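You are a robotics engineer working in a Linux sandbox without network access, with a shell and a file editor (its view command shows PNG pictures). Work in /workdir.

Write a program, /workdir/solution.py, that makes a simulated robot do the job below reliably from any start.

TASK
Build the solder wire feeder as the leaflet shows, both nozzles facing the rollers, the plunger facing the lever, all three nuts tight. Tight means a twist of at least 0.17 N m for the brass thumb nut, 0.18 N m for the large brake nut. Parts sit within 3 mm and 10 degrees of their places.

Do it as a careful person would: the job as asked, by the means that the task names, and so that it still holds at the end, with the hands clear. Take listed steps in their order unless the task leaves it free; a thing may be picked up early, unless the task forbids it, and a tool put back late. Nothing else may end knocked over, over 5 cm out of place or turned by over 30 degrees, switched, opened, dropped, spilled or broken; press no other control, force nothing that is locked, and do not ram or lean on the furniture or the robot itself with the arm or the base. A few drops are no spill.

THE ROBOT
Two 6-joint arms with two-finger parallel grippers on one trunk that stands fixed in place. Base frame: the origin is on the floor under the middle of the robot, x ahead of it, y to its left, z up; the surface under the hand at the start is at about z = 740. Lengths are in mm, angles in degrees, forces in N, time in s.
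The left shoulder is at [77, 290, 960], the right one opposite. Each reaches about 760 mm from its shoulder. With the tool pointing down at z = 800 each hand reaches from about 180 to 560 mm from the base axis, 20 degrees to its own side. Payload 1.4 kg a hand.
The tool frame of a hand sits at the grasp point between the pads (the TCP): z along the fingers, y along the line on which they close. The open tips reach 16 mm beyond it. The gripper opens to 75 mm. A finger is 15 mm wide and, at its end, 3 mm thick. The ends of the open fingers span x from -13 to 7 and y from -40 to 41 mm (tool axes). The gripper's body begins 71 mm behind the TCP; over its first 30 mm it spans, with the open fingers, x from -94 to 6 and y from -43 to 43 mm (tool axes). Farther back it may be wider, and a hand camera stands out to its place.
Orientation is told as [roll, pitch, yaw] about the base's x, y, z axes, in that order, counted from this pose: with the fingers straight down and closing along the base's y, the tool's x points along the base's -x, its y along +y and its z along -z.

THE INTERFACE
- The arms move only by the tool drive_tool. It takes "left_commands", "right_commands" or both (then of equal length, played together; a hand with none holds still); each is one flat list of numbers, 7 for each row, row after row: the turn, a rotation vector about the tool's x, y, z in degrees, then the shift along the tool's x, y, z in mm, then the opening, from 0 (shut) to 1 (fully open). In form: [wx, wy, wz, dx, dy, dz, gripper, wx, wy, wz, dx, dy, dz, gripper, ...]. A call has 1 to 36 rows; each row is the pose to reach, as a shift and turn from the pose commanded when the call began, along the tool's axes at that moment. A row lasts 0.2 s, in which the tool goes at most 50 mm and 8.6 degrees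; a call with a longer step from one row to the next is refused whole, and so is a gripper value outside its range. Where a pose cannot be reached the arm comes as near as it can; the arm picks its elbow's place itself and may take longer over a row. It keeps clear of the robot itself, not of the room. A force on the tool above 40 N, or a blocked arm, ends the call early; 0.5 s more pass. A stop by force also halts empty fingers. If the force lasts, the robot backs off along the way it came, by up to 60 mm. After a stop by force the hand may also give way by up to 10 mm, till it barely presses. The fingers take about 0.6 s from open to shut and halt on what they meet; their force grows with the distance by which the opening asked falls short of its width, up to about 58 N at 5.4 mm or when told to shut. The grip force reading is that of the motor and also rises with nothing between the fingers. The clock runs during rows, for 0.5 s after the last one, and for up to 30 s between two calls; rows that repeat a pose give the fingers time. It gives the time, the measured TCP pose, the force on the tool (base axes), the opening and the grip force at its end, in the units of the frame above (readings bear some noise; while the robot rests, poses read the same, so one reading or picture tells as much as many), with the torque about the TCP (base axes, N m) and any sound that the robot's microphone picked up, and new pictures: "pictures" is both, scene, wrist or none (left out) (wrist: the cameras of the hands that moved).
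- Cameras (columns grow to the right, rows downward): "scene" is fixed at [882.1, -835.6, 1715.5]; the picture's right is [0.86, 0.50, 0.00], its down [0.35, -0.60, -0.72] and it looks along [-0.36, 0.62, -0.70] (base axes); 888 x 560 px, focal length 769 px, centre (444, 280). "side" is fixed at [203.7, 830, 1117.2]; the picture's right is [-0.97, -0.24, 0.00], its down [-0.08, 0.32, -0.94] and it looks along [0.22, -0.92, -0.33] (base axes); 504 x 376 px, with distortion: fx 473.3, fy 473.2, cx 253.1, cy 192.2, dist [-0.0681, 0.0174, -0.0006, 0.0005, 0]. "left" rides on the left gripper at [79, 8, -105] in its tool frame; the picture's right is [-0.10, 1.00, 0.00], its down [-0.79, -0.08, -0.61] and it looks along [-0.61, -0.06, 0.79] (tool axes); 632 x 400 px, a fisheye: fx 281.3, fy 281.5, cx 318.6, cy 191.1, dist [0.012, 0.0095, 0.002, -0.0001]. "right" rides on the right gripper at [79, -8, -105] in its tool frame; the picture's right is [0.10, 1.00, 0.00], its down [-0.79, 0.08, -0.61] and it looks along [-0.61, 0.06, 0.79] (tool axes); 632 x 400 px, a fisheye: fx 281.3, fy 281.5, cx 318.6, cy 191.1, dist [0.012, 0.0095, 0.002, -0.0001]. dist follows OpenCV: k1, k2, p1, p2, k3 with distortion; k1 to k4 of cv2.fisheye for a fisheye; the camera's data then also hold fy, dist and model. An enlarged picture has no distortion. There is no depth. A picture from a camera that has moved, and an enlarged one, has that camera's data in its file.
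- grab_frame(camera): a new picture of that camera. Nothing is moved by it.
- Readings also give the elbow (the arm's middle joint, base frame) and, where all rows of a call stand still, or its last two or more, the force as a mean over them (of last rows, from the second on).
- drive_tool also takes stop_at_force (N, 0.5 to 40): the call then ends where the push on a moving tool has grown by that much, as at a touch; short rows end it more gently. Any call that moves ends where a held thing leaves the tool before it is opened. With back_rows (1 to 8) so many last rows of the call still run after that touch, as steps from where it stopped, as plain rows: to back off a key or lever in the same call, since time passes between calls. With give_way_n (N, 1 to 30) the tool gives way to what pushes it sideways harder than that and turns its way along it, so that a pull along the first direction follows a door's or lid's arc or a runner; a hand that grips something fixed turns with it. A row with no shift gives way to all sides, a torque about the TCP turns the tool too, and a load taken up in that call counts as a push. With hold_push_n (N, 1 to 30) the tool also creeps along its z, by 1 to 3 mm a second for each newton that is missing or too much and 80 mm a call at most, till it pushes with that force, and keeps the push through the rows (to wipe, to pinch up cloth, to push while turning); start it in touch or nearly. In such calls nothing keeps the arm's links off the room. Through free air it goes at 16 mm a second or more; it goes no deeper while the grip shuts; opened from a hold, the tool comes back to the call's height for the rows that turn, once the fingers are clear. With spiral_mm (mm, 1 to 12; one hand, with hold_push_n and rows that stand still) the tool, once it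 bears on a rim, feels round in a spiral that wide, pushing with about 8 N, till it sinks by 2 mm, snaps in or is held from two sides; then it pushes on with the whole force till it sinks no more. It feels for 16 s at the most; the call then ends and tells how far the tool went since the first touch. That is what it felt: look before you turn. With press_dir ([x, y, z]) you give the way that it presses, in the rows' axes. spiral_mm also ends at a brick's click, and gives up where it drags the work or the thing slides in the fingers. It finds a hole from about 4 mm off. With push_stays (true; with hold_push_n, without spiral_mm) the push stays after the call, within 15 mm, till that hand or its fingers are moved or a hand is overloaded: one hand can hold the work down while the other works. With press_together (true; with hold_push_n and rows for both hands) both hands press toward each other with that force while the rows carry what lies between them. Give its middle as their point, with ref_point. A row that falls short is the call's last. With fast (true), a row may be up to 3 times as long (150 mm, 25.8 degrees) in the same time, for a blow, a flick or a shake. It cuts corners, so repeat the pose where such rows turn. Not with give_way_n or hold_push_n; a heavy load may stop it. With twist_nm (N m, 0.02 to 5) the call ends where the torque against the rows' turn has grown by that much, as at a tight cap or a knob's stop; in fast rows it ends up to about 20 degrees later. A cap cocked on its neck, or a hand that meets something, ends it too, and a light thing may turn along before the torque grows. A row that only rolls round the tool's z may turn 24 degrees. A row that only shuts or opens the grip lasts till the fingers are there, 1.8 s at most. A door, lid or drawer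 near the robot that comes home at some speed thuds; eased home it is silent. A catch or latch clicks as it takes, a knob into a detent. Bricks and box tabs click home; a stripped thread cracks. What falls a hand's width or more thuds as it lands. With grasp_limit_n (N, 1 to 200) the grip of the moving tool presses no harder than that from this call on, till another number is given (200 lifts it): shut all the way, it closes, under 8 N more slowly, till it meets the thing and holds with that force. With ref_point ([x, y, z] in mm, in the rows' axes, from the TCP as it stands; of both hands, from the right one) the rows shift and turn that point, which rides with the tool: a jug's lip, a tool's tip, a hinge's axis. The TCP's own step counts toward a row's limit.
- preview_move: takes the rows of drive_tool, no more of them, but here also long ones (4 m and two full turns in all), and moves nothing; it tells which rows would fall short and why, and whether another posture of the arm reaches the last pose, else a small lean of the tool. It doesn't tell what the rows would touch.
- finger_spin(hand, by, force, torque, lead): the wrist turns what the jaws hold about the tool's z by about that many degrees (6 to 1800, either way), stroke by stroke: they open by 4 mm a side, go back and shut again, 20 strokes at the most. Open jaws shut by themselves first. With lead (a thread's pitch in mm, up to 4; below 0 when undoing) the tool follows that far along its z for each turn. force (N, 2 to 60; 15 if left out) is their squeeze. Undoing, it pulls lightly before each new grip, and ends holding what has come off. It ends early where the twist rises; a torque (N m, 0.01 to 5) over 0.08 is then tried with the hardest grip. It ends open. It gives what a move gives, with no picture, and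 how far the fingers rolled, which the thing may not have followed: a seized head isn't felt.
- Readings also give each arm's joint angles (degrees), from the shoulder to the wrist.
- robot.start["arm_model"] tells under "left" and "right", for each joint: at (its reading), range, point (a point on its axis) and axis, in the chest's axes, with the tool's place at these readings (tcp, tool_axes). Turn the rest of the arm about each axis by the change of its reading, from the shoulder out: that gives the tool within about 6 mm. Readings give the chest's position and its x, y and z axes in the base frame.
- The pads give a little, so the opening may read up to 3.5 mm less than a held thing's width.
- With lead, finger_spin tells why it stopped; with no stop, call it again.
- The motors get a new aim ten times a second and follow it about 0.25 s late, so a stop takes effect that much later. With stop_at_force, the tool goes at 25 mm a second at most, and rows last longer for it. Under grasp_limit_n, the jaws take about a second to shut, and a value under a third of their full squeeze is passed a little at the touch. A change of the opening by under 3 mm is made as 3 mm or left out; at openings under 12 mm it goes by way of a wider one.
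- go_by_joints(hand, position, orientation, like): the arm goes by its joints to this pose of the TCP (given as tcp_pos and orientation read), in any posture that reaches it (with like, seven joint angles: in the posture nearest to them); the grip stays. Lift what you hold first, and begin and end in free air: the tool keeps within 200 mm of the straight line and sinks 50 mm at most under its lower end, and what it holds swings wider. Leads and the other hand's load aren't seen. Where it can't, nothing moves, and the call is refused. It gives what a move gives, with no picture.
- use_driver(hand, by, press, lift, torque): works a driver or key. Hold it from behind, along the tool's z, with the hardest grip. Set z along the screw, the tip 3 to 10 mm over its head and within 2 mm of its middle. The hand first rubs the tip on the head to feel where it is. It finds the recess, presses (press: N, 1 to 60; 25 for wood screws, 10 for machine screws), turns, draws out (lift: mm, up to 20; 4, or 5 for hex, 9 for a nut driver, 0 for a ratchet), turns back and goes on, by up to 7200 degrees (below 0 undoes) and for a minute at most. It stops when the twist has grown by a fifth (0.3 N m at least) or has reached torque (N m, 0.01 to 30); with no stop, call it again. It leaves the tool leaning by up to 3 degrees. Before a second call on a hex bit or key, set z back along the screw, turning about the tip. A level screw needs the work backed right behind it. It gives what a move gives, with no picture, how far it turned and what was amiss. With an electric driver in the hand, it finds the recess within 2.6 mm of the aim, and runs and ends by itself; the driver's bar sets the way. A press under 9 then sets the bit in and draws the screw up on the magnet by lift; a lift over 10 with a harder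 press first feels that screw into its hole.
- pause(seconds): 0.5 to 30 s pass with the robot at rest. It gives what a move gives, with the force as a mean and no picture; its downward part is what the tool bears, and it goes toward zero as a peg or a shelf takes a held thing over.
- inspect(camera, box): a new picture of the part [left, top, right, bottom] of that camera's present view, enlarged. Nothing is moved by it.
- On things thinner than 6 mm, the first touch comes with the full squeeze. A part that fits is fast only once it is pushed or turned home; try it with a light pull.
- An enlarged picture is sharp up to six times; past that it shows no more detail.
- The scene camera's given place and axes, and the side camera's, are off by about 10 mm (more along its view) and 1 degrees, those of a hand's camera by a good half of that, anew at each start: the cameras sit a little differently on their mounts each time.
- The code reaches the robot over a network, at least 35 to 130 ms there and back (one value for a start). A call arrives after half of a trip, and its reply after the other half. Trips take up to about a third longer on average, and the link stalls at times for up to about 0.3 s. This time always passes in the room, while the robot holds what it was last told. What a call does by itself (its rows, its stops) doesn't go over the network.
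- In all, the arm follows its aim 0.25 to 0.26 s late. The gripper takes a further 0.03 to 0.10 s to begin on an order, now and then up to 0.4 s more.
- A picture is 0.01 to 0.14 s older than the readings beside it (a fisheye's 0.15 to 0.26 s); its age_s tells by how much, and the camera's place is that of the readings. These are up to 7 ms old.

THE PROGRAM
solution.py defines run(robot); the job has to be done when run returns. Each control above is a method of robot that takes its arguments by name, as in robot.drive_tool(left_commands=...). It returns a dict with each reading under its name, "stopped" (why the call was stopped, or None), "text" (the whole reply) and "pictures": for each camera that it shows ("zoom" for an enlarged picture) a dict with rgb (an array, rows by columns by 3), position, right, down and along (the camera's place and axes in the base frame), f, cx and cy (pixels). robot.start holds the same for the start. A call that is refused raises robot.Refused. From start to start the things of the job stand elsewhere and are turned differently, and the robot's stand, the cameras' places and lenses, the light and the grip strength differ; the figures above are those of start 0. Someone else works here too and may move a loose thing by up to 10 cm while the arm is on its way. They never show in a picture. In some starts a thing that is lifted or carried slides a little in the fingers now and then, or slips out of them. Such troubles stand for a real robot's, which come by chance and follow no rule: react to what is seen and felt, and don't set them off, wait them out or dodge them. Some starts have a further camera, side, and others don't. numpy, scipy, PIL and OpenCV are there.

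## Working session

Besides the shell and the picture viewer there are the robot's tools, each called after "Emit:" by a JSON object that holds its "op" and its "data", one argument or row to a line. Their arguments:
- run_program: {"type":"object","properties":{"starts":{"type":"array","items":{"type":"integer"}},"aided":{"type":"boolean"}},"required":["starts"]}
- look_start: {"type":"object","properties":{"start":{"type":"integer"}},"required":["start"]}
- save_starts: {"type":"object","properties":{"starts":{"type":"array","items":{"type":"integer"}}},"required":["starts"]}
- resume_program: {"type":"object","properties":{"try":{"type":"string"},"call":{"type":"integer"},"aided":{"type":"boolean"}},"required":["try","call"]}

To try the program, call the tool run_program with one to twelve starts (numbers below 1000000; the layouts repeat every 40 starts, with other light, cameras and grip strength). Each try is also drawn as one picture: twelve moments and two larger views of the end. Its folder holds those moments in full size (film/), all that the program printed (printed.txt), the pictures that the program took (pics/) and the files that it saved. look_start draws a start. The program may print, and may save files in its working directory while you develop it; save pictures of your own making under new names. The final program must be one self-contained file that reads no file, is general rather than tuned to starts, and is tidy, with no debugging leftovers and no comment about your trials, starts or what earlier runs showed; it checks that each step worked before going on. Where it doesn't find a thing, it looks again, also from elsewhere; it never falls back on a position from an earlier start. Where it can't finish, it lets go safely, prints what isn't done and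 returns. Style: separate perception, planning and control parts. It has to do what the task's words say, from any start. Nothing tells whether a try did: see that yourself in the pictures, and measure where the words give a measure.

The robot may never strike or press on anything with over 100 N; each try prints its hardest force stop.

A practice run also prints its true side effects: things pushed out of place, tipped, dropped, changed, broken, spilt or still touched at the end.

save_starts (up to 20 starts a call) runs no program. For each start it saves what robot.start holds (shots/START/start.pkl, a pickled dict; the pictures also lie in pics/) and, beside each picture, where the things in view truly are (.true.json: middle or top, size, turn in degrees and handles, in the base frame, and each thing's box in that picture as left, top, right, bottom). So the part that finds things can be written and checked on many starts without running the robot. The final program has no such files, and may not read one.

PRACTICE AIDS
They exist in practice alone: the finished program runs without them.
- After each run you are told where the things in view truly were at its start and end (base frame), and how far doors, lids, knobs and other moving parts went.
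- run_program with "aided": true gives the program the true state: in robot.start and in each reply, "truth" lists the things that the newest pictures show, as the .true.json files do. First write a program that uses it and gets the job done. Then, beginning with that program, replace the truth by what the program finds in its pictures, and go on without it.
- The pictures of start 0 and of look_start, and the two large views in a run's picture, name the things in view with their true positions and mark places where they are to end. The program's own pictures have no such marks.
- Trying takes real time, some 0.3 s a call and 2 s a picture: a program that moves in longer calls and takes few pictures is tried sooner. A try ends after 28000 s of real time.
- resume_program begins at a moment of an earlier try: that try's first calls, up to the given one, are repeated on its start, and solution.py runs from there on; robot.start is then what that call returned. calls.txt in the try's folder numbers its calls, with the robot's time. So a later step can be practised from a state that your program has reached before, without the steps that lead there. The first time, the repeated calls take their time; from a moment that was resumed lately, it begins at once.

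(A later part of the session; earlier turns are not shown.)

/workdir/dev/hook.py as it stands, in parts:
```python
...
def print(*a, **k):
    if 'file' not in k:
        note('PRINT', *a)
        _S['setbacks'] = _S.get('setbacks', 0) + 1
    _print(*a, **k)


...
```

Emit:
{"op": "run_program", "data": {
  "starts": [840,843,855,861,865,867,868,869,871,873,874,876]
}}

```text
start 840: the program ran to its end; ended at 1126 s after 652 calls; force stops 0; side effects: none; picture: runs/043_start840/film.png
truly, at the start (base frame, mm): feeder housing middle [373.0, -12.0, 787.0], turned 158.0 degrees; drive roller middle [333.0, -257.0, 751.0], turned -82.0 degrees; pinch lever middle [452.0, -276.0, 756.0], turned -82.0 degrees; pinch roller middle [341.0, -316.0, 751.0], turned -82.0 degrees; spring block middle [465.0, -390.0, 754.0], turned -82.0 degrees; wire guide middle [396.0, -253.0, 755.0], turned 8.0 degrees; wire guide middle [405.0, -322.0, 755.0], turned 8.0 degrees; spacer sleeve middle [349.0, -375.0, 757.0], turned -82.0 degrees; spacer sleeve middle [355.0, -420.0, 757.0], turned -82.0 degrees; amber roller cover middle [564.0, -52.0, 754.0], turned -94.0 degrees; brake disc middle [450.0, 274.0, 748.0], turned -81.0 degrees; small solder spool middle [538.0, 357.0, 760.0], turned -81.0 degrees; pressure collar middle [461.0, 205.0, 749.0], turned -81.0 degrees; brass thumb nut middle [551.0, 275.0, 751.0], turned 99.0 degrees; brass thumb nut middle [561.0, 216.0, 751.0], turned 99.0 degrees; large brake nut middle [439.0, 343.0, 751.0], turned 99.0 degrees
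truly, at the end (base frame, mm): feeder housing middle [373.0, -12.0, 787.0], turned 158.0 degrees; drive roller middle [341.0, 17.0, 789.0], turned -22.0 degrees; pinch lever middle [330.0, -11.0, 786.0], turned -22.0 degrees; pinch roller middle [331.0, -11.0, 789.0], turned -24.0 degrees; spring block middle [359.0, -41.0, 784.0], turned 158.0 degrees; wire guide middle [308.0, 13.0, 785.0], turned -22.0 degrees; wire guide middle [363.0, -8.0, 785.0], turned 158.0 degrees; spacer sleeve middle [267.0, 11.0, 787.0], turned -15.0 degrees; spacer sleeve middle [402.0, -4.0, 787.0], turned -25.0 degrees; amber roller cover middle [335.0, 3.0, 803.0], turned 158.0 degrees; brake disc middle [448.0, -63.0, 778.0], turned -111.0 degrees; small solder spool middle [447.0, -63.0, 799.0], turned -132.0 degrees; pressure collar middle [448.0, -63.0, 820.0], turned -112.0 degrees; brass thumb nut middle [268.0, 11.0, 813.0], turned 13.0 degrees; brass thumb nut middle [402.0, -4.0, 813.0], turned 38.0 degrees; large brake nut middle [447.0, -63.0, 832.0], turned 21.0 degrees
The feeder is built and its three nuts are tight.

start 843: the program ran to its end; ended at 1356 s after 698 calls; force stops 0; side effects: none; picture: runs/043_start843/film.png
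truly, at the start (base frame, mm): feeder housing middle [451.0, 15.0, 787.0], turned 109.0 degrees; drive roller middle [381.0, -234.0, 751.0], turned -77.0 degrees; pinch lever middle [501.0, -242.0, 756.0], turned -77.0 degrees; pinch roller middle [394.0, -293.0, 751.0], turned -77.0 degrees; spring block middle [525.0, -355.0, 754.0], turned -77.0 degrees; wire guide middle [443.0, -225.0, 755.0], turned 13.0 degrees; wire guide middle [459.0, -293.0, 755.0], turned 13.0 degrees; spacer sleeve middle [408.0, -351.0, 757.0], turned -77.0 degrees; spacer sleeve middle [418.0, -395.0, 757.0], turned -77.0 degrees; amber roller cover middle [625.0, -51.0, 754.0], turned -92.0 degrees; brake disc middle [505.0, 397.0, 748.0], turned -115.0 degrees; small solder spool middle [624.0, 416.0, 760.0], turned -115.0 degrees; pressure collar middle [475.0, 333.0, 749.0], turned -115.0 degrees; brass thumb nut middle [589.0, 341.0, 751.0], turned 65.0 degrees; brass thumb nut middle [563.0, 286.0, 751.0], turned 65.0 degrees; large brake nut middle [535.0, 460.0, 751.0], turned 65.0 degrees
truly, at the end (base frame, mm): feeder housing middle [451.0, 15.0, 787.0], turned 109.0 degrees; drive roller middle [452.0, 57.0, 789.0], turned -71.0 degrees; pinch lever middle [425.0, 49.0, 786.0], turned -71.0 degrees; pinch roller middle [425.0, 49.0, 789.0], turned -39.0 degrees; spring block middle [419.0, 7.0, 784.0], turned 109.0 degrees; wire guide middle [448.0, 25.0, 785.0], turned 109.0 degrees; wire guide middle [429.0, 81.0, 785.0], turned -71.0 degrees; spacer sleeve middle [476.0, -1.0, 787.0], turned -30.0 degrees; spacer sleeve middle [400.0, 109.0, 787.0], turned -7.0 degrees; amber roller cover middle [438.0, 55.0, 803.0], turned -71.0 degrees; brake disc middle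 [461.0, -74.0, 778.0], turned -168.0 degrees; small solder spool middle [461.0, -75.0, 799.0], turned -176.0 degrees; pressure collar middle [461.0, -75.0, 820.0], turned -167.0 degrees; brass thumb nut middle [476.0, -2.0, 813.0], turned -6.0 degrees; brass thumb nut middle [400.0, 109.0, 813.0], turned 15.0 degrees; large brake nut middle [461.0, -75.0, 832.0], turned -21.0 degrees
The feeder is built and its three nuts are tight.

start 855: the program ran to its end; ended at 1181 s after 691 calls; force stops 0; side effects: none; picture: runs/043_start855/film.png
truly, at the start (base frame, mm): feeder housing middle [372.0, 17.0, 787.0], turned -31.0 degrees; drive roller middle [318.0, -217.0, 751.0], turned -106.0 degrees; pinch lever middle [420.0, -282.0, 756.0], turned -106.0 degrees; pinch roller middle [302.0, -274.0, 751.0], turned -106.0 degrees; spring block middle [386.0, -392.0, 754.0], turned -106.0 degrees; wire guide middle [377.0, -239.0, 755.0], turned -16.0 degrees; wire guide middle [358.0, -306.0, 755.0], turned -16.0 degrees; spacer sleeve middle [285.0, -332.0, 757.0], turned -106.0 degrees; spacer sleeve middle [273.0, -375.0, 757.0], turned -106.0 degrees; amber roller cover middle [563.0, -45.0, 754.0], turned -80.0 degrees; brake disc middle [343.0, 347.0, 748.0], turned -114.0 degrees; small solder spool middle [462.0, 369.0, 760.0], turned -114.0 degrees; pressure collar middle [315.0, 283.0, 749.0], turned -114.0 degrees; brass thumb nut middle [429.0, 293.0, 751.0], turned 66.0 degrees; brass thumb nut middle [405.0, 238.0, 751.0], turned 66.0 degrees; large brake nut middle [371.0, 411.0, 751.0], turned 66.0 degrees
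truly, at the end (base frame, mm): feeder housing middle [374.0, 20.0, 787.0], turned -33.0 degrees; drive roller middle [399.0, -14.0, 789.0], turned -123.0 degrees; pinch lever middle [415.0, 10.0, 786.0], turned -33.0 degrees; pinch roller middle [414.0, 10.0, 789.0], turned -71.0 degrees; spring block middle [393.0, 46.0, 784.0], turned -33.0 degrees; wire guide middle [432.0, -18.0, 785.0], turned 147.0 degrees; wire guide middle [383.0, 14.0, 785.0], turned -33.0 degrees; spacer sleeve middle [472.0, -24.0, 787.0], turned -18.0 degrees; spacer sleeve middle [344.0, 17.0, 787.0], turned -8.0 degrees; amber roller cover middle [408.0, -3.0, 803.0], turned -33.0 degrees; brake disc middle [311.0, 85.0, 778.0], turned -167.0 degrees; small solder spool middle [311.0, 85.0, 799.0], turned -168.0 degrees; pressure collar middle [311.0, 85.0, 820.0], turned -148.0 degrees; brass thumb nut middle [344.0, 18.0, 813.0], turned -15.0 degrees; brass thumb nut middle [472.0, -23.0, 813.0], turned 5.0 degrees; large brake nut middle [311.0, 84.0, 832.0], turned -23.0 degrees
The feeder is built and its three nuts are tight.

start 861: the program ran to its end; ended at 1492 s after 767 calls; force stops 0; side effects: none; picture: runs/043_start861/film.png
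truly, at the start (base frame, mm): feeder housing middle [460.0, 55.0, 787.0], turned 163.0 degrees; drive roller middle [366.0, -223.0, 751.0], turned -56.0 degrees; pinch lever middle [482.0, -187.0, 756.0], turned -56.0 degrees; pinch roller middle [400.0, -272.0, 751.0], turned -56.0 degrees; spring block middle [544.0, -283.0, 754.0], turned -56.0 degrees; wire guide middle [421.0, -192.0, 755.0], turned 34.0 degrees; wire guide middle [460.0, -250.0, 755.0], turned 34.0 degrees; spacer sleeve middle [433.0, -322.0, 757.0], turned -56.0 degrees; spacer sleeve middle [458.0, -359.0, 757.0], turned -56.0 degrees; amber roller cover middle [675.0, 95.0, 754.0], turned -88.0 degrees; brake disc middle [438.0, 321.0, 748.0], turned -69.0 degrees; small solder spool middle [508.0, 420.0, 760.0], turned -69.0 degrees; pressure collar middle [463.0, 256.0, 749.0], turned -69.0 degrees; brass thumb nut middle [537.0, 343.0, 751.0], turned 111.0 degrees; brass thumb nut middle [558.0, 287.0, 751.0], turned 111.0 degrees; large brake nut middle [413.0, 387.0, 751.0], turned 111.0 degrees
truly, at the end (base frame, mm): feeder housing middle [461.0, 56.0, 787.0], turned 163.0 degrees; drive roller middle [426.0, 81.0, 789.0], turned -17.0 degrees; pinch lever middle [418.0, 54.0, 786.0], turned -17.0 degrees; pinch roller middle [418.0, 53.0, 789.0], turned -28.0 degrees; spring block middle [449.0, 26.0, 784.0], turned 163.0 degrees; wire guide middle [450.0, 59.0, 785.0], turned 163.0 degrees; wire guide middle [394.0, 76.0, 785.0], turned -17.0 degrees; spacer sleeve middle [489.0, 66.0, 787.0], turned -14.0 degrees; spacer sleeve middle [354.0, 69.0, 787.0], turned -1.0 degrees; amber roller cover middle [422.0, 67.0, 803.0], turned -17.0 degrees; brake disc middle [539.0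, 12.0, 778.0], turned -77.0 degrees; small solder spool middle [539.0, 11.0, 799.0], turned -116.0 degrees; pressure collar middle [539.0, 11.0, 820.0], turned -94.0 degrees; brass thumb nut middle [489.0, 66.0, 813.0], turned 43.0 degrees; brass thumb nut middle [354.0, 69.0, 813.0], turned 43.0 degrees; large brake nut middle [539.0, 11.0, 832.0], turned 37.0 degrees
Setback: the pinch roller is not where it was.
The feeder is built and its three nuts are tight.

start 865: the program ran to its end; ended at 1242 s after 694 calls; force stops 0; side effects: none; picture: runs/043_start865/film.png
truly, at the start (base frame, mm): feeder housing middle [391.0, -11.0, 787.0], turned -134.0 degrees; drive roller middle [369.0, -234.0, 751.0], turned -95.0 degrees; pinch lever middle [482.0, -279.0, 756.0], turned -95.0 degrees; pinch roller middle [364.0, -293.0, 751.0], turned -95.0 degrees; spring block middle [469.0, -393.0, 754.0], turned -95.0 degrees; wire guide middle [432.0, -244.0, 755.0], turned -5.0 degrees; wire guide middle [425.0, -314.0, 755.0], turned -5.0 degrees; spacer sleeve middle [359.0, -353.0, 757.0], turned -95.0 degrees; spacer sleeve middle [355.0, -398.0, 757.0], turned -95.0 degrees; amber roller cover middle [569.0, -47.0, 754.0], turned -90.0 degrees; brake disc middle [380.0, 352.0, 748.0], turned -111.0 degrees; small solder spool middle [498.0, 378.0, 760.0], turned -111.0 degrees; pressure collar middle [355.0, 287.0, 749.0], turned -111.0 degrees; brass thumb nut middle [468.0, 301.0, 751.0], turned 69.0 degrees; brass thumb nut middle [446.0, 245.0, 751.0], turned 69.0 degrees; large brake nut middle [406.0, 417.0, 751.0], turned 69.0 degrees
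truly, at the end (base frame, mm): feeder housing middle [390.0, -11.0, 787.0], turned -134.0 degrees; drive roller middle [352.0, -29.0, 789.0], turned -44.0 degrees; pinch lever middle [373.0, -49.0, 786.0], turned -134.0 degrees; pinch roller middle [373.0, -50.0, 789.0], turned -119.0 degrees; spring block middle [412.0, -35.0, 784.0], turned -134.0 degrees; wire guide middle [343.0, -61.0, 785.0], turned 46.0 degrees; wire guide middle [383.0, -19.0, 785.0], turned -134.0 degrees; spacer sleeve middle [329.0, -99.0, 787.0], turned -48.0 degrees; spacer sleeve middle [394.0, 18.0, 787.0], turned -27.0 degrees; amber roller cover middle [362.0, -41.0, 803.0], turned -134.0 degrees; brake disc middle [465.0, 39.0, 778.0], turned -156.0 degrees; small solder spool middle [465.0, 39.0, 799.0], turned -154.0 degrees; pressure collar middle [466.0, 39.0, 820.0], turned -143.0 degrees; brass thumb nut middle [394.0, 19.0, 813.0], turned -3.0 degrees; brass thumb nut middle [330.0, -100.0, 813.0], turned -8.0 degrees; large brake nut middle [466.0, 39.0, 832.0], turned -12.0 degrees
The feeder is built and its three nuts are tight.

start 867: the program ran to its end; ended at 1188 s after 704 calls; force stops 0; side effects: none; picture: runs/043_start867/film.png
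truly, at the start (base frame, mm): feeder housing middle [405.0, 103.0, 787.0], turned 96.0 degrees; drive roller middle [448.0, -152.0, 751.0], turned -71.0 degrees; pinch lever middle [570.0, -147.0, 756.0], turned -71.0 degrees; pinch roller middle [468.0, -208.0, 751.0], turned -71.0 degrees; spring block middle [605.0, -257.0, 754.0], turned -71.0 degrees; wire guide middle [510.0, -136.0, 755.0], turned 19.0 degrees; wire guide middle [532.0, -202.0, 755.0], turned 19.0 degrees; spacer sleeve middle [487.0, -265.0, 757.0], turned -71.0 degrees; spacer sleeve middle [502.0, -308.0, 757.0], turned -71.0 degrees; amber roller cover middle [582.0, 57.0, 754.0], turned -90.0 degrees; brake disc middle [403.0, 378.0, 748.0], turned -91.0 degrees; small solder spool middle [505.0, 444.0, 760.0], turned -91.0 degrees; pressure collar middle [402.0, 308.0, 749.0], turned -91.0 degrees; brass thumb nut middle [503.0, 361.0, 751.0], turned 89.0 degrees; brass thumb nut middle [502.0, 301.0, 751.0], turned 89.0 degrees; large brake nut middle [405.0, 448.0, 751.0], turned 89.0 degrees
truly, at the end (base frame, mm): feeder housing middle [405.0, 103.0, 787.0], turned 96.0 degrees; drive roller middle [414.0, 144.0, 789.0], turned -84.0 degrees; pinch lever middle [386.0, 141.0, 786.0], turned -84.0 degrees; pinch roller middle [386.0, 142.0, 789.0], turned -57.0 degrees; spring block middle [372.0, 102.0, 784.0], turned 96.0 degrees; wire guide middle [397.0, 172.0, 785.0], turned -84.0 degrees; wire guide middle [404.0, 114.0, 785.0], turned 96.0 degrees; spacer sleeve middle [375.0, 207.0, 787.0], turned -21.0 degrees; spacer sleeve middle [425.0, 81.0, 787.0], turned -23.0 degrees; amber roller cover middle [401.0, 143.0, 803.0], turned -84.0 degrees; brake disc middle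 [395.0, 13.0, 778.0], turned -146.0 degrees; small solder spool middle [394.0, 13.0, 799.0], turned -148.0 degrees; pressure collar middle [394.0, 14.0, 820.0], turned -135.0 degrees; brass thumb nut middle [425.0, 81.0, 813.0], turned 13.0 degrees; brass thumb nut middle [375.0, 206.0, 813.0], turned 43.0 degrees; large brake nut middle [394.0, 13.0, 832.0], turned -8.0 degrees
Setback: the spool has slipped.
The feeder is built and its three nuts are tight.

start 868: the program ran to its end; ended at 1262 s after 707 calls; force stops 0; side effects: none; picture: runs/043_start868/film.png
truly, at the start (base frame, mm): feeder housing middle [440.0, -89.0, 787.0], turned -94.0 degrees; drive roller middle [518.0, -348.0, 751.0], turned -65.0 degrees; pinch lever middle [638.0, -330.0, 756.0], turned -65.0 degrees; pinch roller middle [544.0, -402.0, 751.0], turned -65.0 degrees; spring block middle [685.0, -435.0, 754.0], turned -65.0 degrees; wire guide middle [578.0, -326.0, 755.0], turned 25.0 degrees; wire guide middle [608.0, -389.0, 755.0], turned 25.0 degrees; spacer sleeve middle [570.0, -456.0, 757.0], turned -65.0 degrees; spacer sleeve middle [589.0, -497.0, 757.0], turned -65.0 degrees; amber roller cover middle [606.0, -8.0, 754.0], turned -108.0 degrees; brake disc middle [484.0, 239.0, 748.0], turned -89.0 degrees; small solder spool middle [582.0, 309.0, 760.0], turned -89.0 degrees; pressure collar middle [486.0, 169.0, 749.0], turned -89.0 degrees; brass thumb nut middle [584.0, 226.0, 751.0], turned 91.0 degrees; brass thumb nut middle [586.0, 166.0, 751.0], turned 91.0 degrees; large brake nut middle [482.0, 309.0, 751.0], turned 91.0 degrees
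truly, at the end (base frame, mm): feeder housing middle [440.0, -89.0, 787.0], turned -94.0 degrees; drive roller middle [423.0, -128.0, 789.0], turned -4.0 degrees; pinch lever middle [452.0, -129.0, 786.0], turned -94.0 degrees; pinch roller middle [452.0, -129.0, 789.0], turned -37.0 degrees; spring block middle [472.0, -93.0, 784.0], turned -94.0 degrees; wire guide middle [435.0, -158.0, 785.0], turned 86.0 degrees; wire guide middle [439.0, -100.0, 785.0], turned -94.0 degrees; spacer sleeve middle [423.0, -63.0, 787.0], turned -11.0 degrees; spacer sleeve middle [450.0, -196.0, 787.0], turned -29.0 degrees; amber roller cover middle [436.0, -129.0, 803.0], turned -94.0 degrees; brake disc middle [466.0, -2.0, 778.0], turned -113.0 degrees; small solder spool middle [466.0, -3.0, 799.0], turned -124.0 degrees; pressure collar middle [466.0, -3.0, 820.0], turned -104.0 degrees; brass thumb nut middle [450.0, -196.0, 813.0], turned 17.0 degrees; brass thumb nut middle [423.0, -64.0, 813.0], turned 30.0 degrees; large brake nut middle [466.0, -3.0, 832.0], turned 34.0 degrees
The feeder is built and its three nuts are tight.

start 869: the program ran to its end; ended at 1191 s after 687 calls; force stops 0; side effects: none; picture: runs/043_start869/film.png
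truly, at the start (base frame, mm): feeder housing middle [451.0, -85.0, 787.0], turned 99.0 degrees; drive roller middle [395.0, -324.0, 751.0], turned -93.0 degrees; pinch lever middle [509.0, -365.0, 756.0], turned -93.0 degrees; pinch roller middle [392.0, -384.0, 751.0], turned -93.0 degrees; spring block middle [501.0, -479.0, 754.0], turned -93.0 degrees; wire guide middle [457.0, -332.0, 755.0], turned -3.0 degrees; wire guide middle [454.0, -402.0, 755.0], turned -3.0 degrees; spacer sleeve middle [389.0, -444.0, 757.0], turned -93.0 degrees; spacer sleeve middle [387.0, -489.0, 757.0], turned -93.0 degrees; amber roller cover middle [575.0, -69.0, 754.0], turned -82.0 degrees; brake disc middle [491.0, 270.0, 748.0], turned -103.0 degrees; small solder spool middle [604.0, 314.0, 760.0], turned -103.0 degrees; pressure collar middle [476.0, 202.0, 749.0], turned -103.0 degrees; brass thumb nut middle [586.0, 233.0, 751.0], turned 77.0 degrees; brass thumb nut middle [572.0, 175.0, 751.0], turned 77.0 degrees; large brake nut middle [507.0, 338.0, 751.0], turned 77.0 degrees
truly, at the end (base frame, mm): feeder housing middle [451.0, -85.0, 787.0], turned 99.0 degrees; drive roller middle [459.0, -43.0, 789.0], turned -81.0 degrees; pinch lever middle [430.0, -48.0, 786.0], turned -81.0 degrees; pinch roller middle [430.0, -48.0, 789.0], turned -54.0 degrees; spring block middle [419.0, -89.0, 784.0], turned 99.0 degrees; wire guide middle [440.0, -17.0, 785.0], turned -81.0 degrees; wire guide middle [449.0, -74.0, 785.0], turned 99.0 degrees; spacer sleeve middle [472.0, -107.0, 787.0], turned -45.0 degrees; spacer sleeve middle [417.0, 16.0, 787.0], turned -22.0 degrees; amber roller cover middle [444.0, -45.0, 803.0], turned -81.0 degrees; brake disc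 middle [445.0, -176.0, 778.0], turned -145.0 degrees; small solder spool middle [445.0, -176.0, 799.0], turned -154.0 degrees; pressure collar middle [444.0, -176.0, 820.0], turned -136.0 degrees; brass thumb nut middle [417.0, 17.0, 813.0], turned 18.0 degrees; brass thumb nut middle [472.0, -106.0, 813.0], turned 27.0 degrees; large brake nut middle [444.0, -175.0, 832.0], turned -17.0 degrees
The feeder is built and its three nuts are tight.

start 871: the program ran to its end; ended at 1142 s after 699 calls; force stops 0; side effects: none; picture: runs/043_start871/film.png
truly, at the start (base frame, mm): feeder housing middle [318.0, 33.0, 787.0], turned 25.0 degrees; drive roller middle [382.0, -227.0, 751.0], turned -63.0 degrees; pinch lever middle [501.0, -206.0, 756.0], turned -63.0 degrees; pinch roller middle [409.0, -280.0, 751.0], turned -63.0 degrees; spring block middle [551.0, -310.0, 754.0], turned -63.0 degrees; wire guide middle [441.0, -203.0, 755.0], turned 27.0 degrees; wire guide middle [472.0, -265.0, 755.0], turned 27.0 degrees; spacer sleeve middle [436.0, -334.0, 757.0], turned -63.0 degrees; spacer sleeve middle [456.0, -374.0, 757.0], turned -63.0 degrees; amber roller cover middle [575.0, 14.0, 754.0], turned -97.0 degrees; brake disc middle [346.0, 291.0, 748.0], turned -81.0 degrees; small solder spool middle [435.0, 374.0, 760.0], turned -81.0 degrees; pressure collar middle [357.0, 222.0, 749.0], turned -81.0 degrees; brass thumb nut middle [447.0, 292.0, 751.0], turned 99.0 degrees; brass thumb nut middle [456.0, 232.0, 751.0], turned 99.0 degrees; large brake nut middle [335.0, 360.0, 751.0], turned 99.0 degrees
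truly, at the end (base frame, mm): feeder housing middle [318.0, 32.0, 787.0], turned 25.0 degrees; drive roller middle [361.0, 36.0, 789.0], turned -65.0 degrees; pinch lever middle [348.0, 62.0, 786.0], turned 25.0 degrees; pinch roller middle [348.0, 62.0, 789.0], turned 30.0 degrees; spring block middle [307.0, 63.0, 784.0], turned 25.0 degrees; wire guide middle [328.0, 37.0, 785.0], turned 25.0 degrees; wire guide middle [380.0, 61.0, 785.0], turned -155.0 degrees; spacer sleeve middle [407.0, 93.0, 787.0], turned 1.0 degrees; spacer sleeve middle [304.0, 6.0, 787.0], turned 6.0 degrees; amber roller cover middle [356.0, 50.0, 803.0], turned -155.0 degrees; brake disc middle [230.0, 14.0, 778.0], turned -137.0 degrees; small solder spool middle [230.0, 15.0, 799.0], turned -146.0 degrees; pressure collar middle [230.0, 14.0, 820.0], turned -125.0 degrees; brass thumb nut middle [407.0, 93.0, 813.0], turned 46.0 degrees; brass thumb nut middle [304.0, 6.0, 813.0], turned 36.0 degrees; large brake nut middle [230.0, 14.0, 832.0], turned 6.0 degrees
Setback: the wire guide does not lie as expected.
The feeder is built and its three nuts are tight.

start 873: the program ran to its end; ended at 1098 s after 678 calls; force stops 0; side effects: none; picture: runs/043_start873/film.png
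truly, at the start (base frame, mm): feeder housing middle [394.0, 52.0, 787.0], turned -60.0 degrees; drive roller middle [413.0, -147.0, 751.0], turned -100.0 degrees; pinch lever middle [521.0, -201.0, 756.0], turned -100.0 degrees; pinch roller middle [402.0, -206.0, 751.0], turned -100.0 degrees; spring block middle [498.0, -314.0, 754.0], turned -100.0 degrees; wire guide middle [474.0, -162.0, 755.0], turned -10.0 degrees; wire guide middle [462.0, -231.0, 755.0], turned -10.0 degrees; spacer sleeve middle [392.0, -265.0, 757.0], turned -100.0 degrees; spacer sleeve middle [384.0, -309.0, 757.0], turned -100.0 degrees; amber roller cover middle [580.0, 72.0, 754.0], turned -104.0 degrees; brake disc middle [342.0, 379.0, 748.0], turned -73.0 degrees; small solder spool middle [418.0, 473.0, 760.0], turned -73.0 degrees; pressure collar middle [363.0, 312.0, 749.0], turned -73.0 degrees; brass thumb nut middle [442.0, 394.0, 751.0], turned 107.0 degrees; brass thumb nut middle [460.0, 337.0, 751.0], turned 107.0 degrees; large brake nut middle [322.0, 446.0, 751.0], turned 107.0 degrees
truly, at the end (base frame, mm): feeder housing middle [394.0, 53.0, 787.0], turned -60.0 degrees; drive roller middle [402.0, 12.0, 789.0], turned -60.0 degrees; pinch lever middle [427.0, 25.0, 786.0], turned -60.0 degrees; pinch roller middle [427.0, 25.0, 789.0], turned -80.0 degrees; spring block middle [423.0, 68.0, 784.0], turned -60.0 degrees; wire guide middle [429.0, -6.0, 785.0], turned 120.0 degrees; wire guide middle [399.0, 44.0, 785.0], turned -60.0 degrees; spacer sleeve middle [366.0, 64.0, 787.0], turned -60.0 degrees; spacer sleeve middle [463.0, -30.0, 787.0], turned -71.0 degrees; amber roller cover middle [415.0, 17.0, 803.0], turned -60.0 degrees; brake disc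 middle [368.0, 140.0, 778.0], turned -117.0 degrees; small solder spool middle [368.0, 140.0, 799.0], turned -125.0 degrees; pressure collar middle [368.0, 140.0, 820.0], turned -105.0 degrees; brass thumb nut middle [463.0, -30.0, 813.0], turned 12.0 degrees; brass thumb nut middle [367.0, 65.0, 813.0], turned 29.0 degrees; large brake nut middle [368.0, 139.0, 832.0], turned 29.0 degrees
The feeder is built and its three nuts are tight.

start 874: the program ran to its end; ended at 1312 s after 790 calls; force stops 0; side effects: none; picture: runs/043_start874/film.png
truly, at the start (base frame, mm): feeder housing middle [284.0, -65.0, 787.0], turned 38.0 degrees; drive roller middle [365.0, -326.0, 751.0], turned -76.0 degrees; pinch lever middle [486.0, -332.0, 756.0], turned -76.0 degrees; pinch roller middle [380.0, -384.0, 751.0], turned -76.0 degrees; spring block middle [512.0, -444.0, 754.0], turned -76.0 degrees; wire guide middle [428.0, -315.0, 755.0], turned 14.0 degrees; wire guide middle [445.0, -383.0, 755.0], turned 14.0 degrees; spacer sleeve middle [394.0, -442.0, 757.0], turned -76.0 degrees; spacer sleeve middle [405.0, -486.0, 757.0], turned -76.0 degrees; amber roller cover middle [526.0, -83.0, 754.0], turned -119.0 degrees; brake disc middle [353.0, 199.0, 748.0], turned -86.0 degrees; small solder spool middle [447.0, 274.0, 760.0], turned -86.0 degrees; pressure collar middle [358.0, 129.0, 749.0], turned -86.0 degrees; brass thumb nut middle [454.0, 192.0, 751.0], turned 94.0 degrees; brass thumb nut middle [458.0, 132.0, 751.0], turned 94.0 degrees; large brake nut middle [348.0, 269.0, 751.0], turned 94.0 degrees
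truly, at the end (base frame, mm): feeder housing middle [284.0, -65.0, 787.0], turned 38.0 degrees; drive roller middle [324.0, -52.0, 789.0], turned -52.0 degrees; pinch lever middle [308.0, -29.0, 786.0], turned 38.0 degrees; pinch roller middle [308.0, -29.0, 789.0], turned 54.0 degrees; spring block middle [266.0, -39.0, 784.0], turned 38.0 degrees; wire guide middle [339.0, -23.0, 785.0], turned -142.0 degrees; wire guide middle [293.0, -58.0, 785.0], turned 38.0 degrees; spacer sleeve middle [357.0, 15.0, 787.0], turned 2.0 degrees; spacer sleeve middle [277.0, -94.0, 787.0], turned 3.0 degrees; amber roller cover middle [317.0, -40.0, 803.0], turned -142.0 degrees; brake disc middle [202.0, -103.0, 778.0], turned -48.0 degrees; small solder spool middle [203.0, -103.0, 799.0], turned -8.0 degrees; pressure collar middle [203.0, -104.0, 820.0], turned -109.0 degrees; brass thumb nut middle [357.0, 14.0, 813.0], turned 44.0 degrees; brass thumb nut middle [276.0, -94.0, 813.0], turned 63.0 degrees; large brake nut middle [203.0, -103.0, 832.0], turned 35.0 degrees
Setback: the wire guide is not where it was.
Setback: the brass nut has slipped.
The feeder is built and its three nuts are tight.

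start 876: the program ran to its end; ended at 1192 s after 709 calls; force stops 0; side effects: none; picture: runs/043_start876/film.png
truly, at the start (base frame, mm): feeder housing middle [416.0, -97.0, 787.0], turned -67.0 degrees; drive roller middle [369.0, -356.0, 751.0], turned -80.0 degrees; pinch lever middle [490.0, -371.0, 756.0], turned -80.0 degrees; pinch roller middle [379.0, -415.0, 751.0], turned -80.0 degrees; spring block middle [506.0, -485.0, 754.0], turned -80.0 degrees; wire guide middle [432.0, -350.0, 755.0], turned 10.0 degrees; wire guide middle [444.0, -419.0, 755.0], turned 10.0 degrees; spacer sleeve middle [389.0, -474.0, 757.0], turned -80.0 degrees; spacer sleeve middle [397.0, -518.0, 757.0], turned -80.0 degrees; amber roller cover middle [576.0, -50.0, 754.0], turned -101.0 degrees; brake disc middle [484.0, 251.0, 748.0], turned -110.0 degrees; small solder spool middle [601.0, 282.0, 760.0], turned -110.0 degrees; pressure collar middle [460.0, 185.0, 749.0], turned -110.0 degrees; brass thumb nut middle [573.0, 203.0, 751.0], turned 70.0 degrees; brass thumb nut middle [553.0, 147.0, 751.0], turned 70.0 degrees; large brake nut middle [507.0, 317.0, 751.0], turned 70.0 degrees
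truly, at the end (base frame, mm): feeder housing middle [415.0, -96.0, 787.0], turned -67.0 degrees; drive roller middle [418.0, -138.0, 789.0], turned -67.0 degrees; pinch lever middle [444.0, -127.0, 786.0], turned -66.0 degrees; pinch roller middle [443.0, -127.0, 789.0], turned -37.0 degrees; spring block middle [445.0, -85.0, 784.0], turned -67.0 degrees; wire guide middle [420.0, -106.0, 785.0], turned -67.0 degrees; wire guide middle [443.0, -159.0, 785.0], turned 113.0 degrees; spacer sleeve middle [389.0, -81.0, 787.0], turned -15.0 degrees; spacer sleeve middle [473.0, -187.0, 787.0], turned -25.0 degrees; amber roller cover middle [432.0, -133.0, 803.0], turned -66.0 degrees; brake disc middle [399.0, -7.0, 778.0], turned -146.0 degrees; small solder spool middle [399.0, -7.0, 799.0], turned -152.0 degrees; pressure collar middle [399.0, -8.0, 820.0], turned -137.0 degrees; brass thumb nut middle [389.0, -81.0, 813.0], turned 5.0 degrees; brass thumb nut middle [474.0, -186.0, 813.0], turned 24.0 degrees; large brake nut middle [398.0, -7.0, 832.0], turned -3.0 degrees
Setback: the wire guide is not where it was.
The feeder is built and its three nuts are tight.
```

```bash
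cd /workdir; python3 - <<'E'
import numpy as np, cv2, glob
# housing; drive, lever, pinch, spring, guide, guide, sleeve, sleeve, cover, disc, spool, collar, nut, nut, brake nut  (x y [yaw])
T={840:"373 -12 158;341 17;330 -11 -22;331 -11;359 -41 158;308 13 -22;363 -8 158;267 11;402 -4;335 3 158;448 -63;447 -63;448 -63;268 11;402 -4;447 -63",
843:"451 15 109;452 57;425 49 -71;425 49;419 7 109;448 25 109;429 81 -71;476 -1;400 109;438 55 -71;461 -74;461 -75;461 -75;476 -2;400 109;461 -75",
855:"374 20 -33;399 -14;415 10 -33;414 10;393 46 -33;432 -18 147;383 14 -33;472 -24;344 17;408 -3 -33;311 85;311 85;311 85;344 18;472 -23;311 84",
861:"461 56 163;426 81;418 54 -17;418 53;449 26 163;450 59 163;394 76 -17;489 66;354 69;422 67 -17;539 12;539 11;539 11;489 66;354 69;539 11",
865:"390 -11 -134;352 -29;373 -49 -134;373 -50;412 -35 -134;343 -61 46;383 -19 -134;329 -99;394 18;362 -41 -134;465 39;465 39;466 39;394 19;330 -100;466 39",
867:"405 103 96;414 144;386 141 -84;386 142;372 102 96;397 172 -84;404 114 96;375 207;425 81;401 143 -84;395 13;394 13;394 14;425 81;375 206;394 13",
868:"440 -89 -94;423 -128;452 -129 -94;452 -129;472 -93 -94;435 -158 86;439 -100 -94;423 -63;450 -196;436 -129 -94;466 -2;466 -3;466 -3;450 -196;423 -64;466 -3",
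869:"451 -85 99;459 -43;430 -48 -81;430 -48;419 -89 99;440 -17 -81;449 -74 99;472 -107;417 16;444 -45 -81;445 -176;445 -176;444 -176;417 17;472 -106;444 -175",
871:"318 32 25;361 36;348 62 25;348 62;307 63 25;328 37 25;380 61 -155;407 93;304 6;356 50 -155;230 14;230 15;230 14;407 93;304 6;230 14",
873:"394 53 -60;402 12;427 25 -60;427 25;423 68 -60;429 -6 120;399 44 -60;366 64;463 -30;415 17 -60;368 140;368 140;368 140;463 -30;367 65;368 139",
874:"284 -65 38;324 -52;308 -29 38;308 -29;266 -39 38;339 -23 -142;293 -58 38;357 15;277 -94;317 -40 -142;202 -103;203 -103;203 -104;357 14;276 -94;203 -103",
876:"415 -96 -67;418 -138;444 -127 -66;443 -127;445 -85 -67;420 -106 -67;443 -159 113;389 -81;473 -187;432 -133 -66;399 -7;399 -7;399 -8;389 -81;474 -186;398 -7"}
# box middles: the spring's plunger shifts it by 2.5, a guide's nozzle by 5.1
G=[(11.1,0,0,360),(68.9,0,180,360)]; S=[(-24,-18),(106,18)]; B=[(-88,20)]
W=[[(40,-14.5)],[(40,14.5,0,180)],[(40,14.5)],[(2,32.5,0,360)],G,G,S,S,[(41,0,0,180)],B,B,B,S,S,B]
for k,s in T.items():
    h,*P=[list(map(float,p.split())) for p in s.split(';')]; a=np.radians(h[2]); R=np.array([[np.cos(a),np.sin(a)],[-np.sin(a),np.cos(a)]]); e=[];y=[]
    for p,w in zip(P,W):
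        q=R@(np.array(p[:2])-h[:2]); b=min(w,key=lambda c:np.hypot(*(q-c[:2]))); e.append(np.hypot(*(q-b[:2])))
        if len(p)>2: y.append(abs((p[2]-h[2]-b[2]+b[3]/2)%b[3]-b[3]/2))
    print(k,f'max off {max(e):.1f} mm, max turn {max(y):.0f} deg')
ims=[]
for k in T:
    im=cv2.imread(f'runs/043_start{k}/film.png')[600:,:638]; im=cv2.resize(im,None,fx=.72,fy=.72,interpolation=cv2.INTER_AREA); cv2.putText(im,str(k),(5,280),0,0.8,(0,0,255),2); ims.append(im)
cv2.imwrite('dev/m.png',np.vstack([np.hstack(ims[i:i+4]) for i in (0,4,8)]))
E
cmp solution.py runs/043_start840/solution.py && echo same; grep -nE "#|open\(|print\(|truth|import " solution.py | cut -c1-165; sed -n 1,16p solution.py
```

```text
840 max off 1.4 mm, max turn 0 deg
843 max off 1.3 mm, max turn 0 deg
855 max off 1.5 mm, max turn 0 deg
861 max off 1.1 mm, max turn 0 deg
865 max off 1.0 mm, max turn 0 deg
867 max off 1.3 mm, max turn 0 deg
868 max off 1.5 mm, max turn 0 deg
869 max off 1.4 mm, max turn 0 deg
871 max off 2.1 mm, max turn 0 deg
873 max off 1.1 mm, max turn 0 deg
874 max off 1.4 mm, max turn 0 deg
876 max off 1.2 mm, max turn 1 deg
same
8:import copy
9:import itertools
10:from collections import Counter
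11:from dataclasses import dataclass
12:from functools import cache, cached_property
14:import cv2
15:import numpy as np
16:from scipy.spatial import ConvexHull
17:from scipy.spatial.transform import Rotation
19:# =============================================================================
20:# Geometry: poses are 4x4 matrices, lengths in mm, angles in degrees
21:# =============================================================================
242:# =============================================================================
243:# Models: the feeder as the leaflet shows it, and the gripper
244:# =============================================================================
254:# The housing's frame lies in the middle of its deck, x pointing away from the spool stud.
303:    top: float                  # height of its top face
304:    symmetry: float             # turn after which it looks the same, 0 if round
305:    colour: tuple               # ranges of hue, saturation and value on its top face
306:    spots: tuple                # where on the top face that colour is
307:    holes: tuple = ((0, 0, 0),)  # where its pins go in
308:    falls: tuple = ()           # the turns after which it can lie still, other than upright
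364:WORKSPACE = (170, 790), (-620, 620)     # ranges of x and y in which things are looked for
373:    seat: np.ndarray            # its place in the housing's frame
374:    entry: float                # how far above that it meets the tips of its pins
375:    pitch: float = 0.0          # of the thread, for a nut
396:# The hand in the tool's frame. A finger's sections: z, x of its back edge, thickness.
402:RESTS = Shape(*[Solid(block((x - 8, x + 8), (-23, 23), (-12, 0))) for x in (-40, 40)],      # under the cover
404:BEAM = Shape(Solid(block((-79, 160), (-434, 434), (793, 857))))     # the arms stand on it; in the base frame
418:# =============================================================================
419:# Kinematics of an arm; all functions take many postures at once
420:# =============================================================================
424:STRAIGHT = np.degrees(np.arctan2(-FOREARM[0], FOREARM[2]))      # elbow angle at full reach
427:STRETCHED = 52              # elbow angle under which friction spoils both the aim and the force reading
428:FRICTION_LAG = np.array([0.08, 0.24, 0.14, 0.46, 0.52, 0.53])   # how far each motor stays behind its aim
429:BACKLASH = np.array([0.15, 0.03, 0.02, 0.03, 0.1, 0.06])        # how far each link stays behind its motor
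490:# =============================================================================
491:# Perception: fitting the edges of known shapes to pictures
492:# =============================================================================
633:    support: float = 0.0                # share of the expected edges that were found
635:    evidence: float = 0.0               # edges found, less those missed
636:    information: np.ndarray = None      # what the pictures alone tell about a twist from the pose,
637:    pull: np.ndarray = None             # as a quadratic and a linear term
714:TILE = 60       # within a square of this size a part looks much the same from the camera
778:# =============================================================================
779:# Perception: where the things are, and how the arms' readings err
780:# =============================================================================
787:        self.shape = kind.shape     # the housing's grows with the parts that are done
788:        self.slot = slot            # of its x, y, z and yaw in the world's state
789:        self.lie = np.eye(4)        # how it is tilted, after that yaw
790:        self.seat = None            # its pose on the housing, once it is fitted
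792:        self.carries = Counter()    # how often each arm and grip has been tried to carry it,
793:        self.strokes = Counter()    # and to screw it down
794:        self.pulls = Counter()      # how often each arm has set out to draw it nearer
825:    ARM_SPREAD = (0.8, 0.8, 0.8, 2.5, 2.5, 2.5, 3, 3, 6, 0.5, 0.5, 0.5)     # six joints, then the mount's twist
870:        if arm.held not in (None, subject, self.cover):     # the cover is translucent
1068:# =============================================================================
1069:# Planning: views, grips, and the way of a part to its seat
1070:# =============================================================================
1072:CRUISE = DECK + 85          # height of the fingertips, or of what they hold, on the way
1073:FALLEN = 30                 # tilt beyond which a part has to be stood up again
1165:    tool: np.ndarray            # in the part's frame
1168:    release: np.ndarray = None  # for turning a part over: the tool as it lets go, in the frame of the part at rest
1195:# Height of the fingertips' middle on the cover, roll about its length, cost.
1280:    opening: float              # of the jaws on their way down to the part
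1432:# =============================================================================
1433:# Control: one arm
1434:# =============================================================================
1461:        self.stops = 0      # how many travels in a row were stopped
1472:    # ----- readings
1514:    # ----- camera
1531:    # ----- motion
1616:            # A braking arm coasts through the play of its first joint: overshoot and ease back, so the play is known.
1629:# =============================================================================
1630:# Control: the job
1631:# =============================================================================
1633:# How far a part may sit from where it is thought to in the fingers: along and about the tool's axes.
1636:LIGHT_GRIP, FULL_GRIP = 25, 200     # limits of the squeeze, N
1637:SNUG, TIGHT = 0.15, 0.45            # twist readings, N m: the twist asked, with room for the joints' friction
1647:        self.leg = None             # the latest carry
1648:        self.interrupted = False    # the latest action broke off, so a hand may be down among the things or shut
1656:    # ----- finding things
1721:    # ----- carrying
1792:            arm.glide(arm.tool, free=False)     # stop pressing before the jaws open
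1796:    # ----- fitting
1900:    # ----- nuts
1948:    # ----- the leaflet
1994:                arm.set_jaws(0, 6)      # jaws that have just lost a part take a moment to shut
2015:                print(f"Setback: {setback}.")
2040:        print(f"Stopped: {failure}.")
2042:        print(f"Stopped by a reckoning that went wrong: {error!r}.")
2044:    print(f"Not fitted: {', '.join(left)}." if left else "The feeder is built and its three nuts are tight.")
"""Builds the solder wire feeder in the leaflet's order and tightens its three nuts.

Perception fits edge models of the parts to enlarged pictures of the hand cameras, and learns from the same pictures
how the arms' readings err. Planning picks an arm, a grip and, if need be, a resting place for each part. Control
carries the part, lines it up with its pins by sight, pushes or screws it home, and looks whether it sits right.
"""

import copy
import itertools
from collections import Counter
from dataclasses import dataclass
from functools import cache, cached_property

import cv2
import numpy as np
from scipy.spatial import ConvexHull
```

View /workdir/dev/m.png

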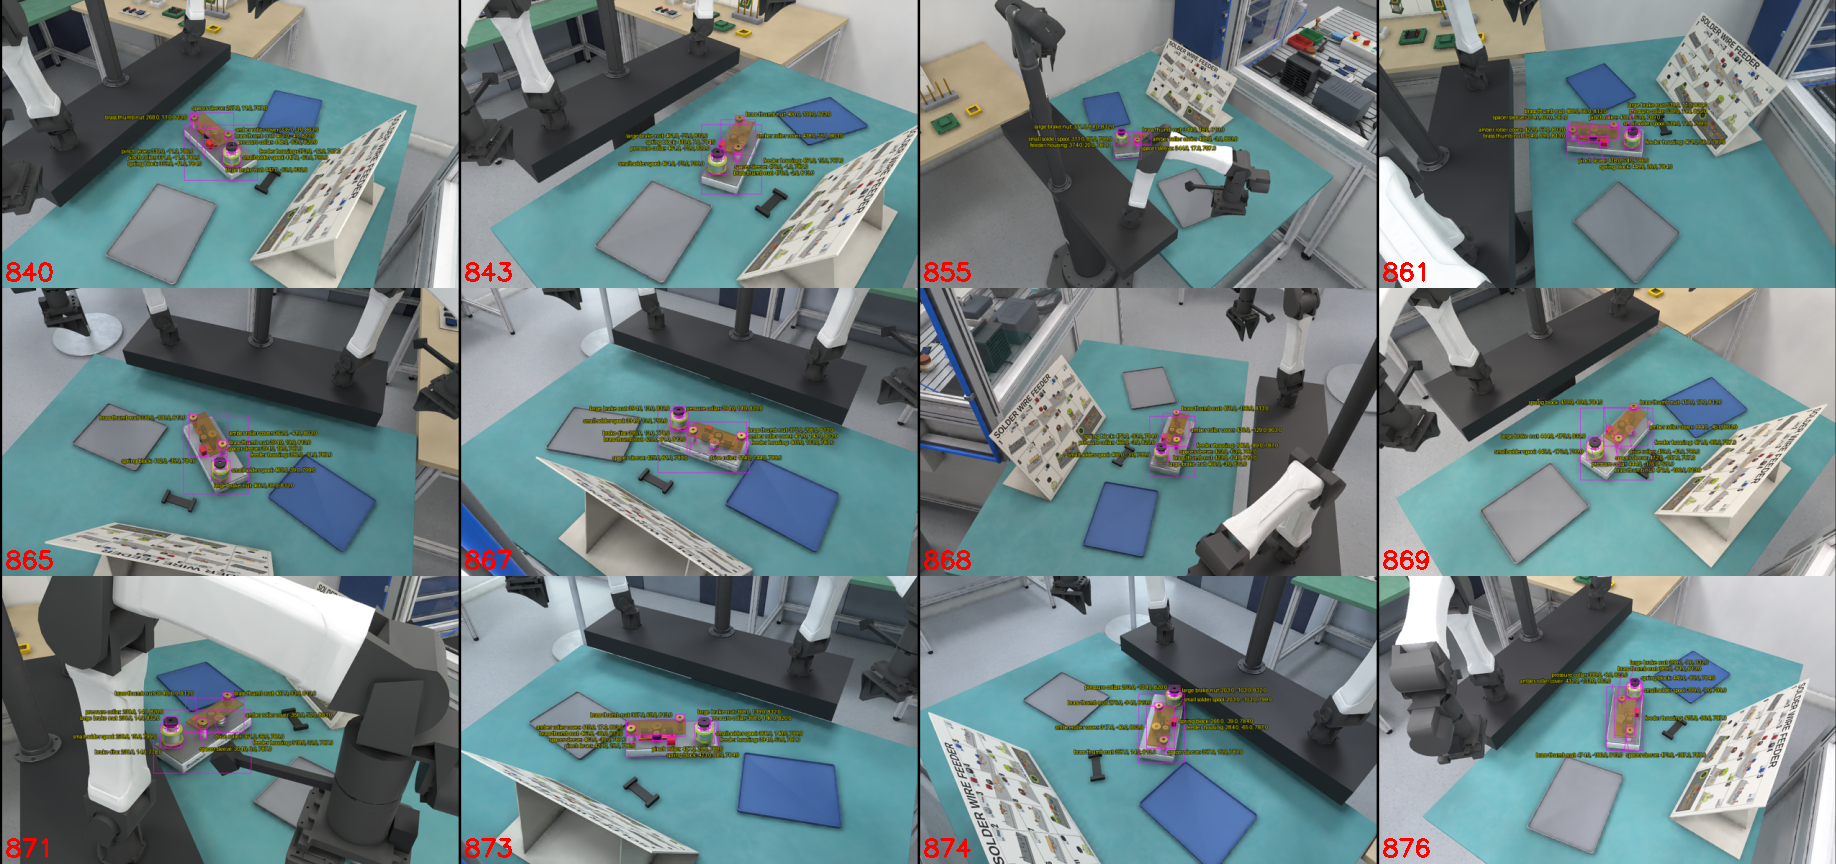

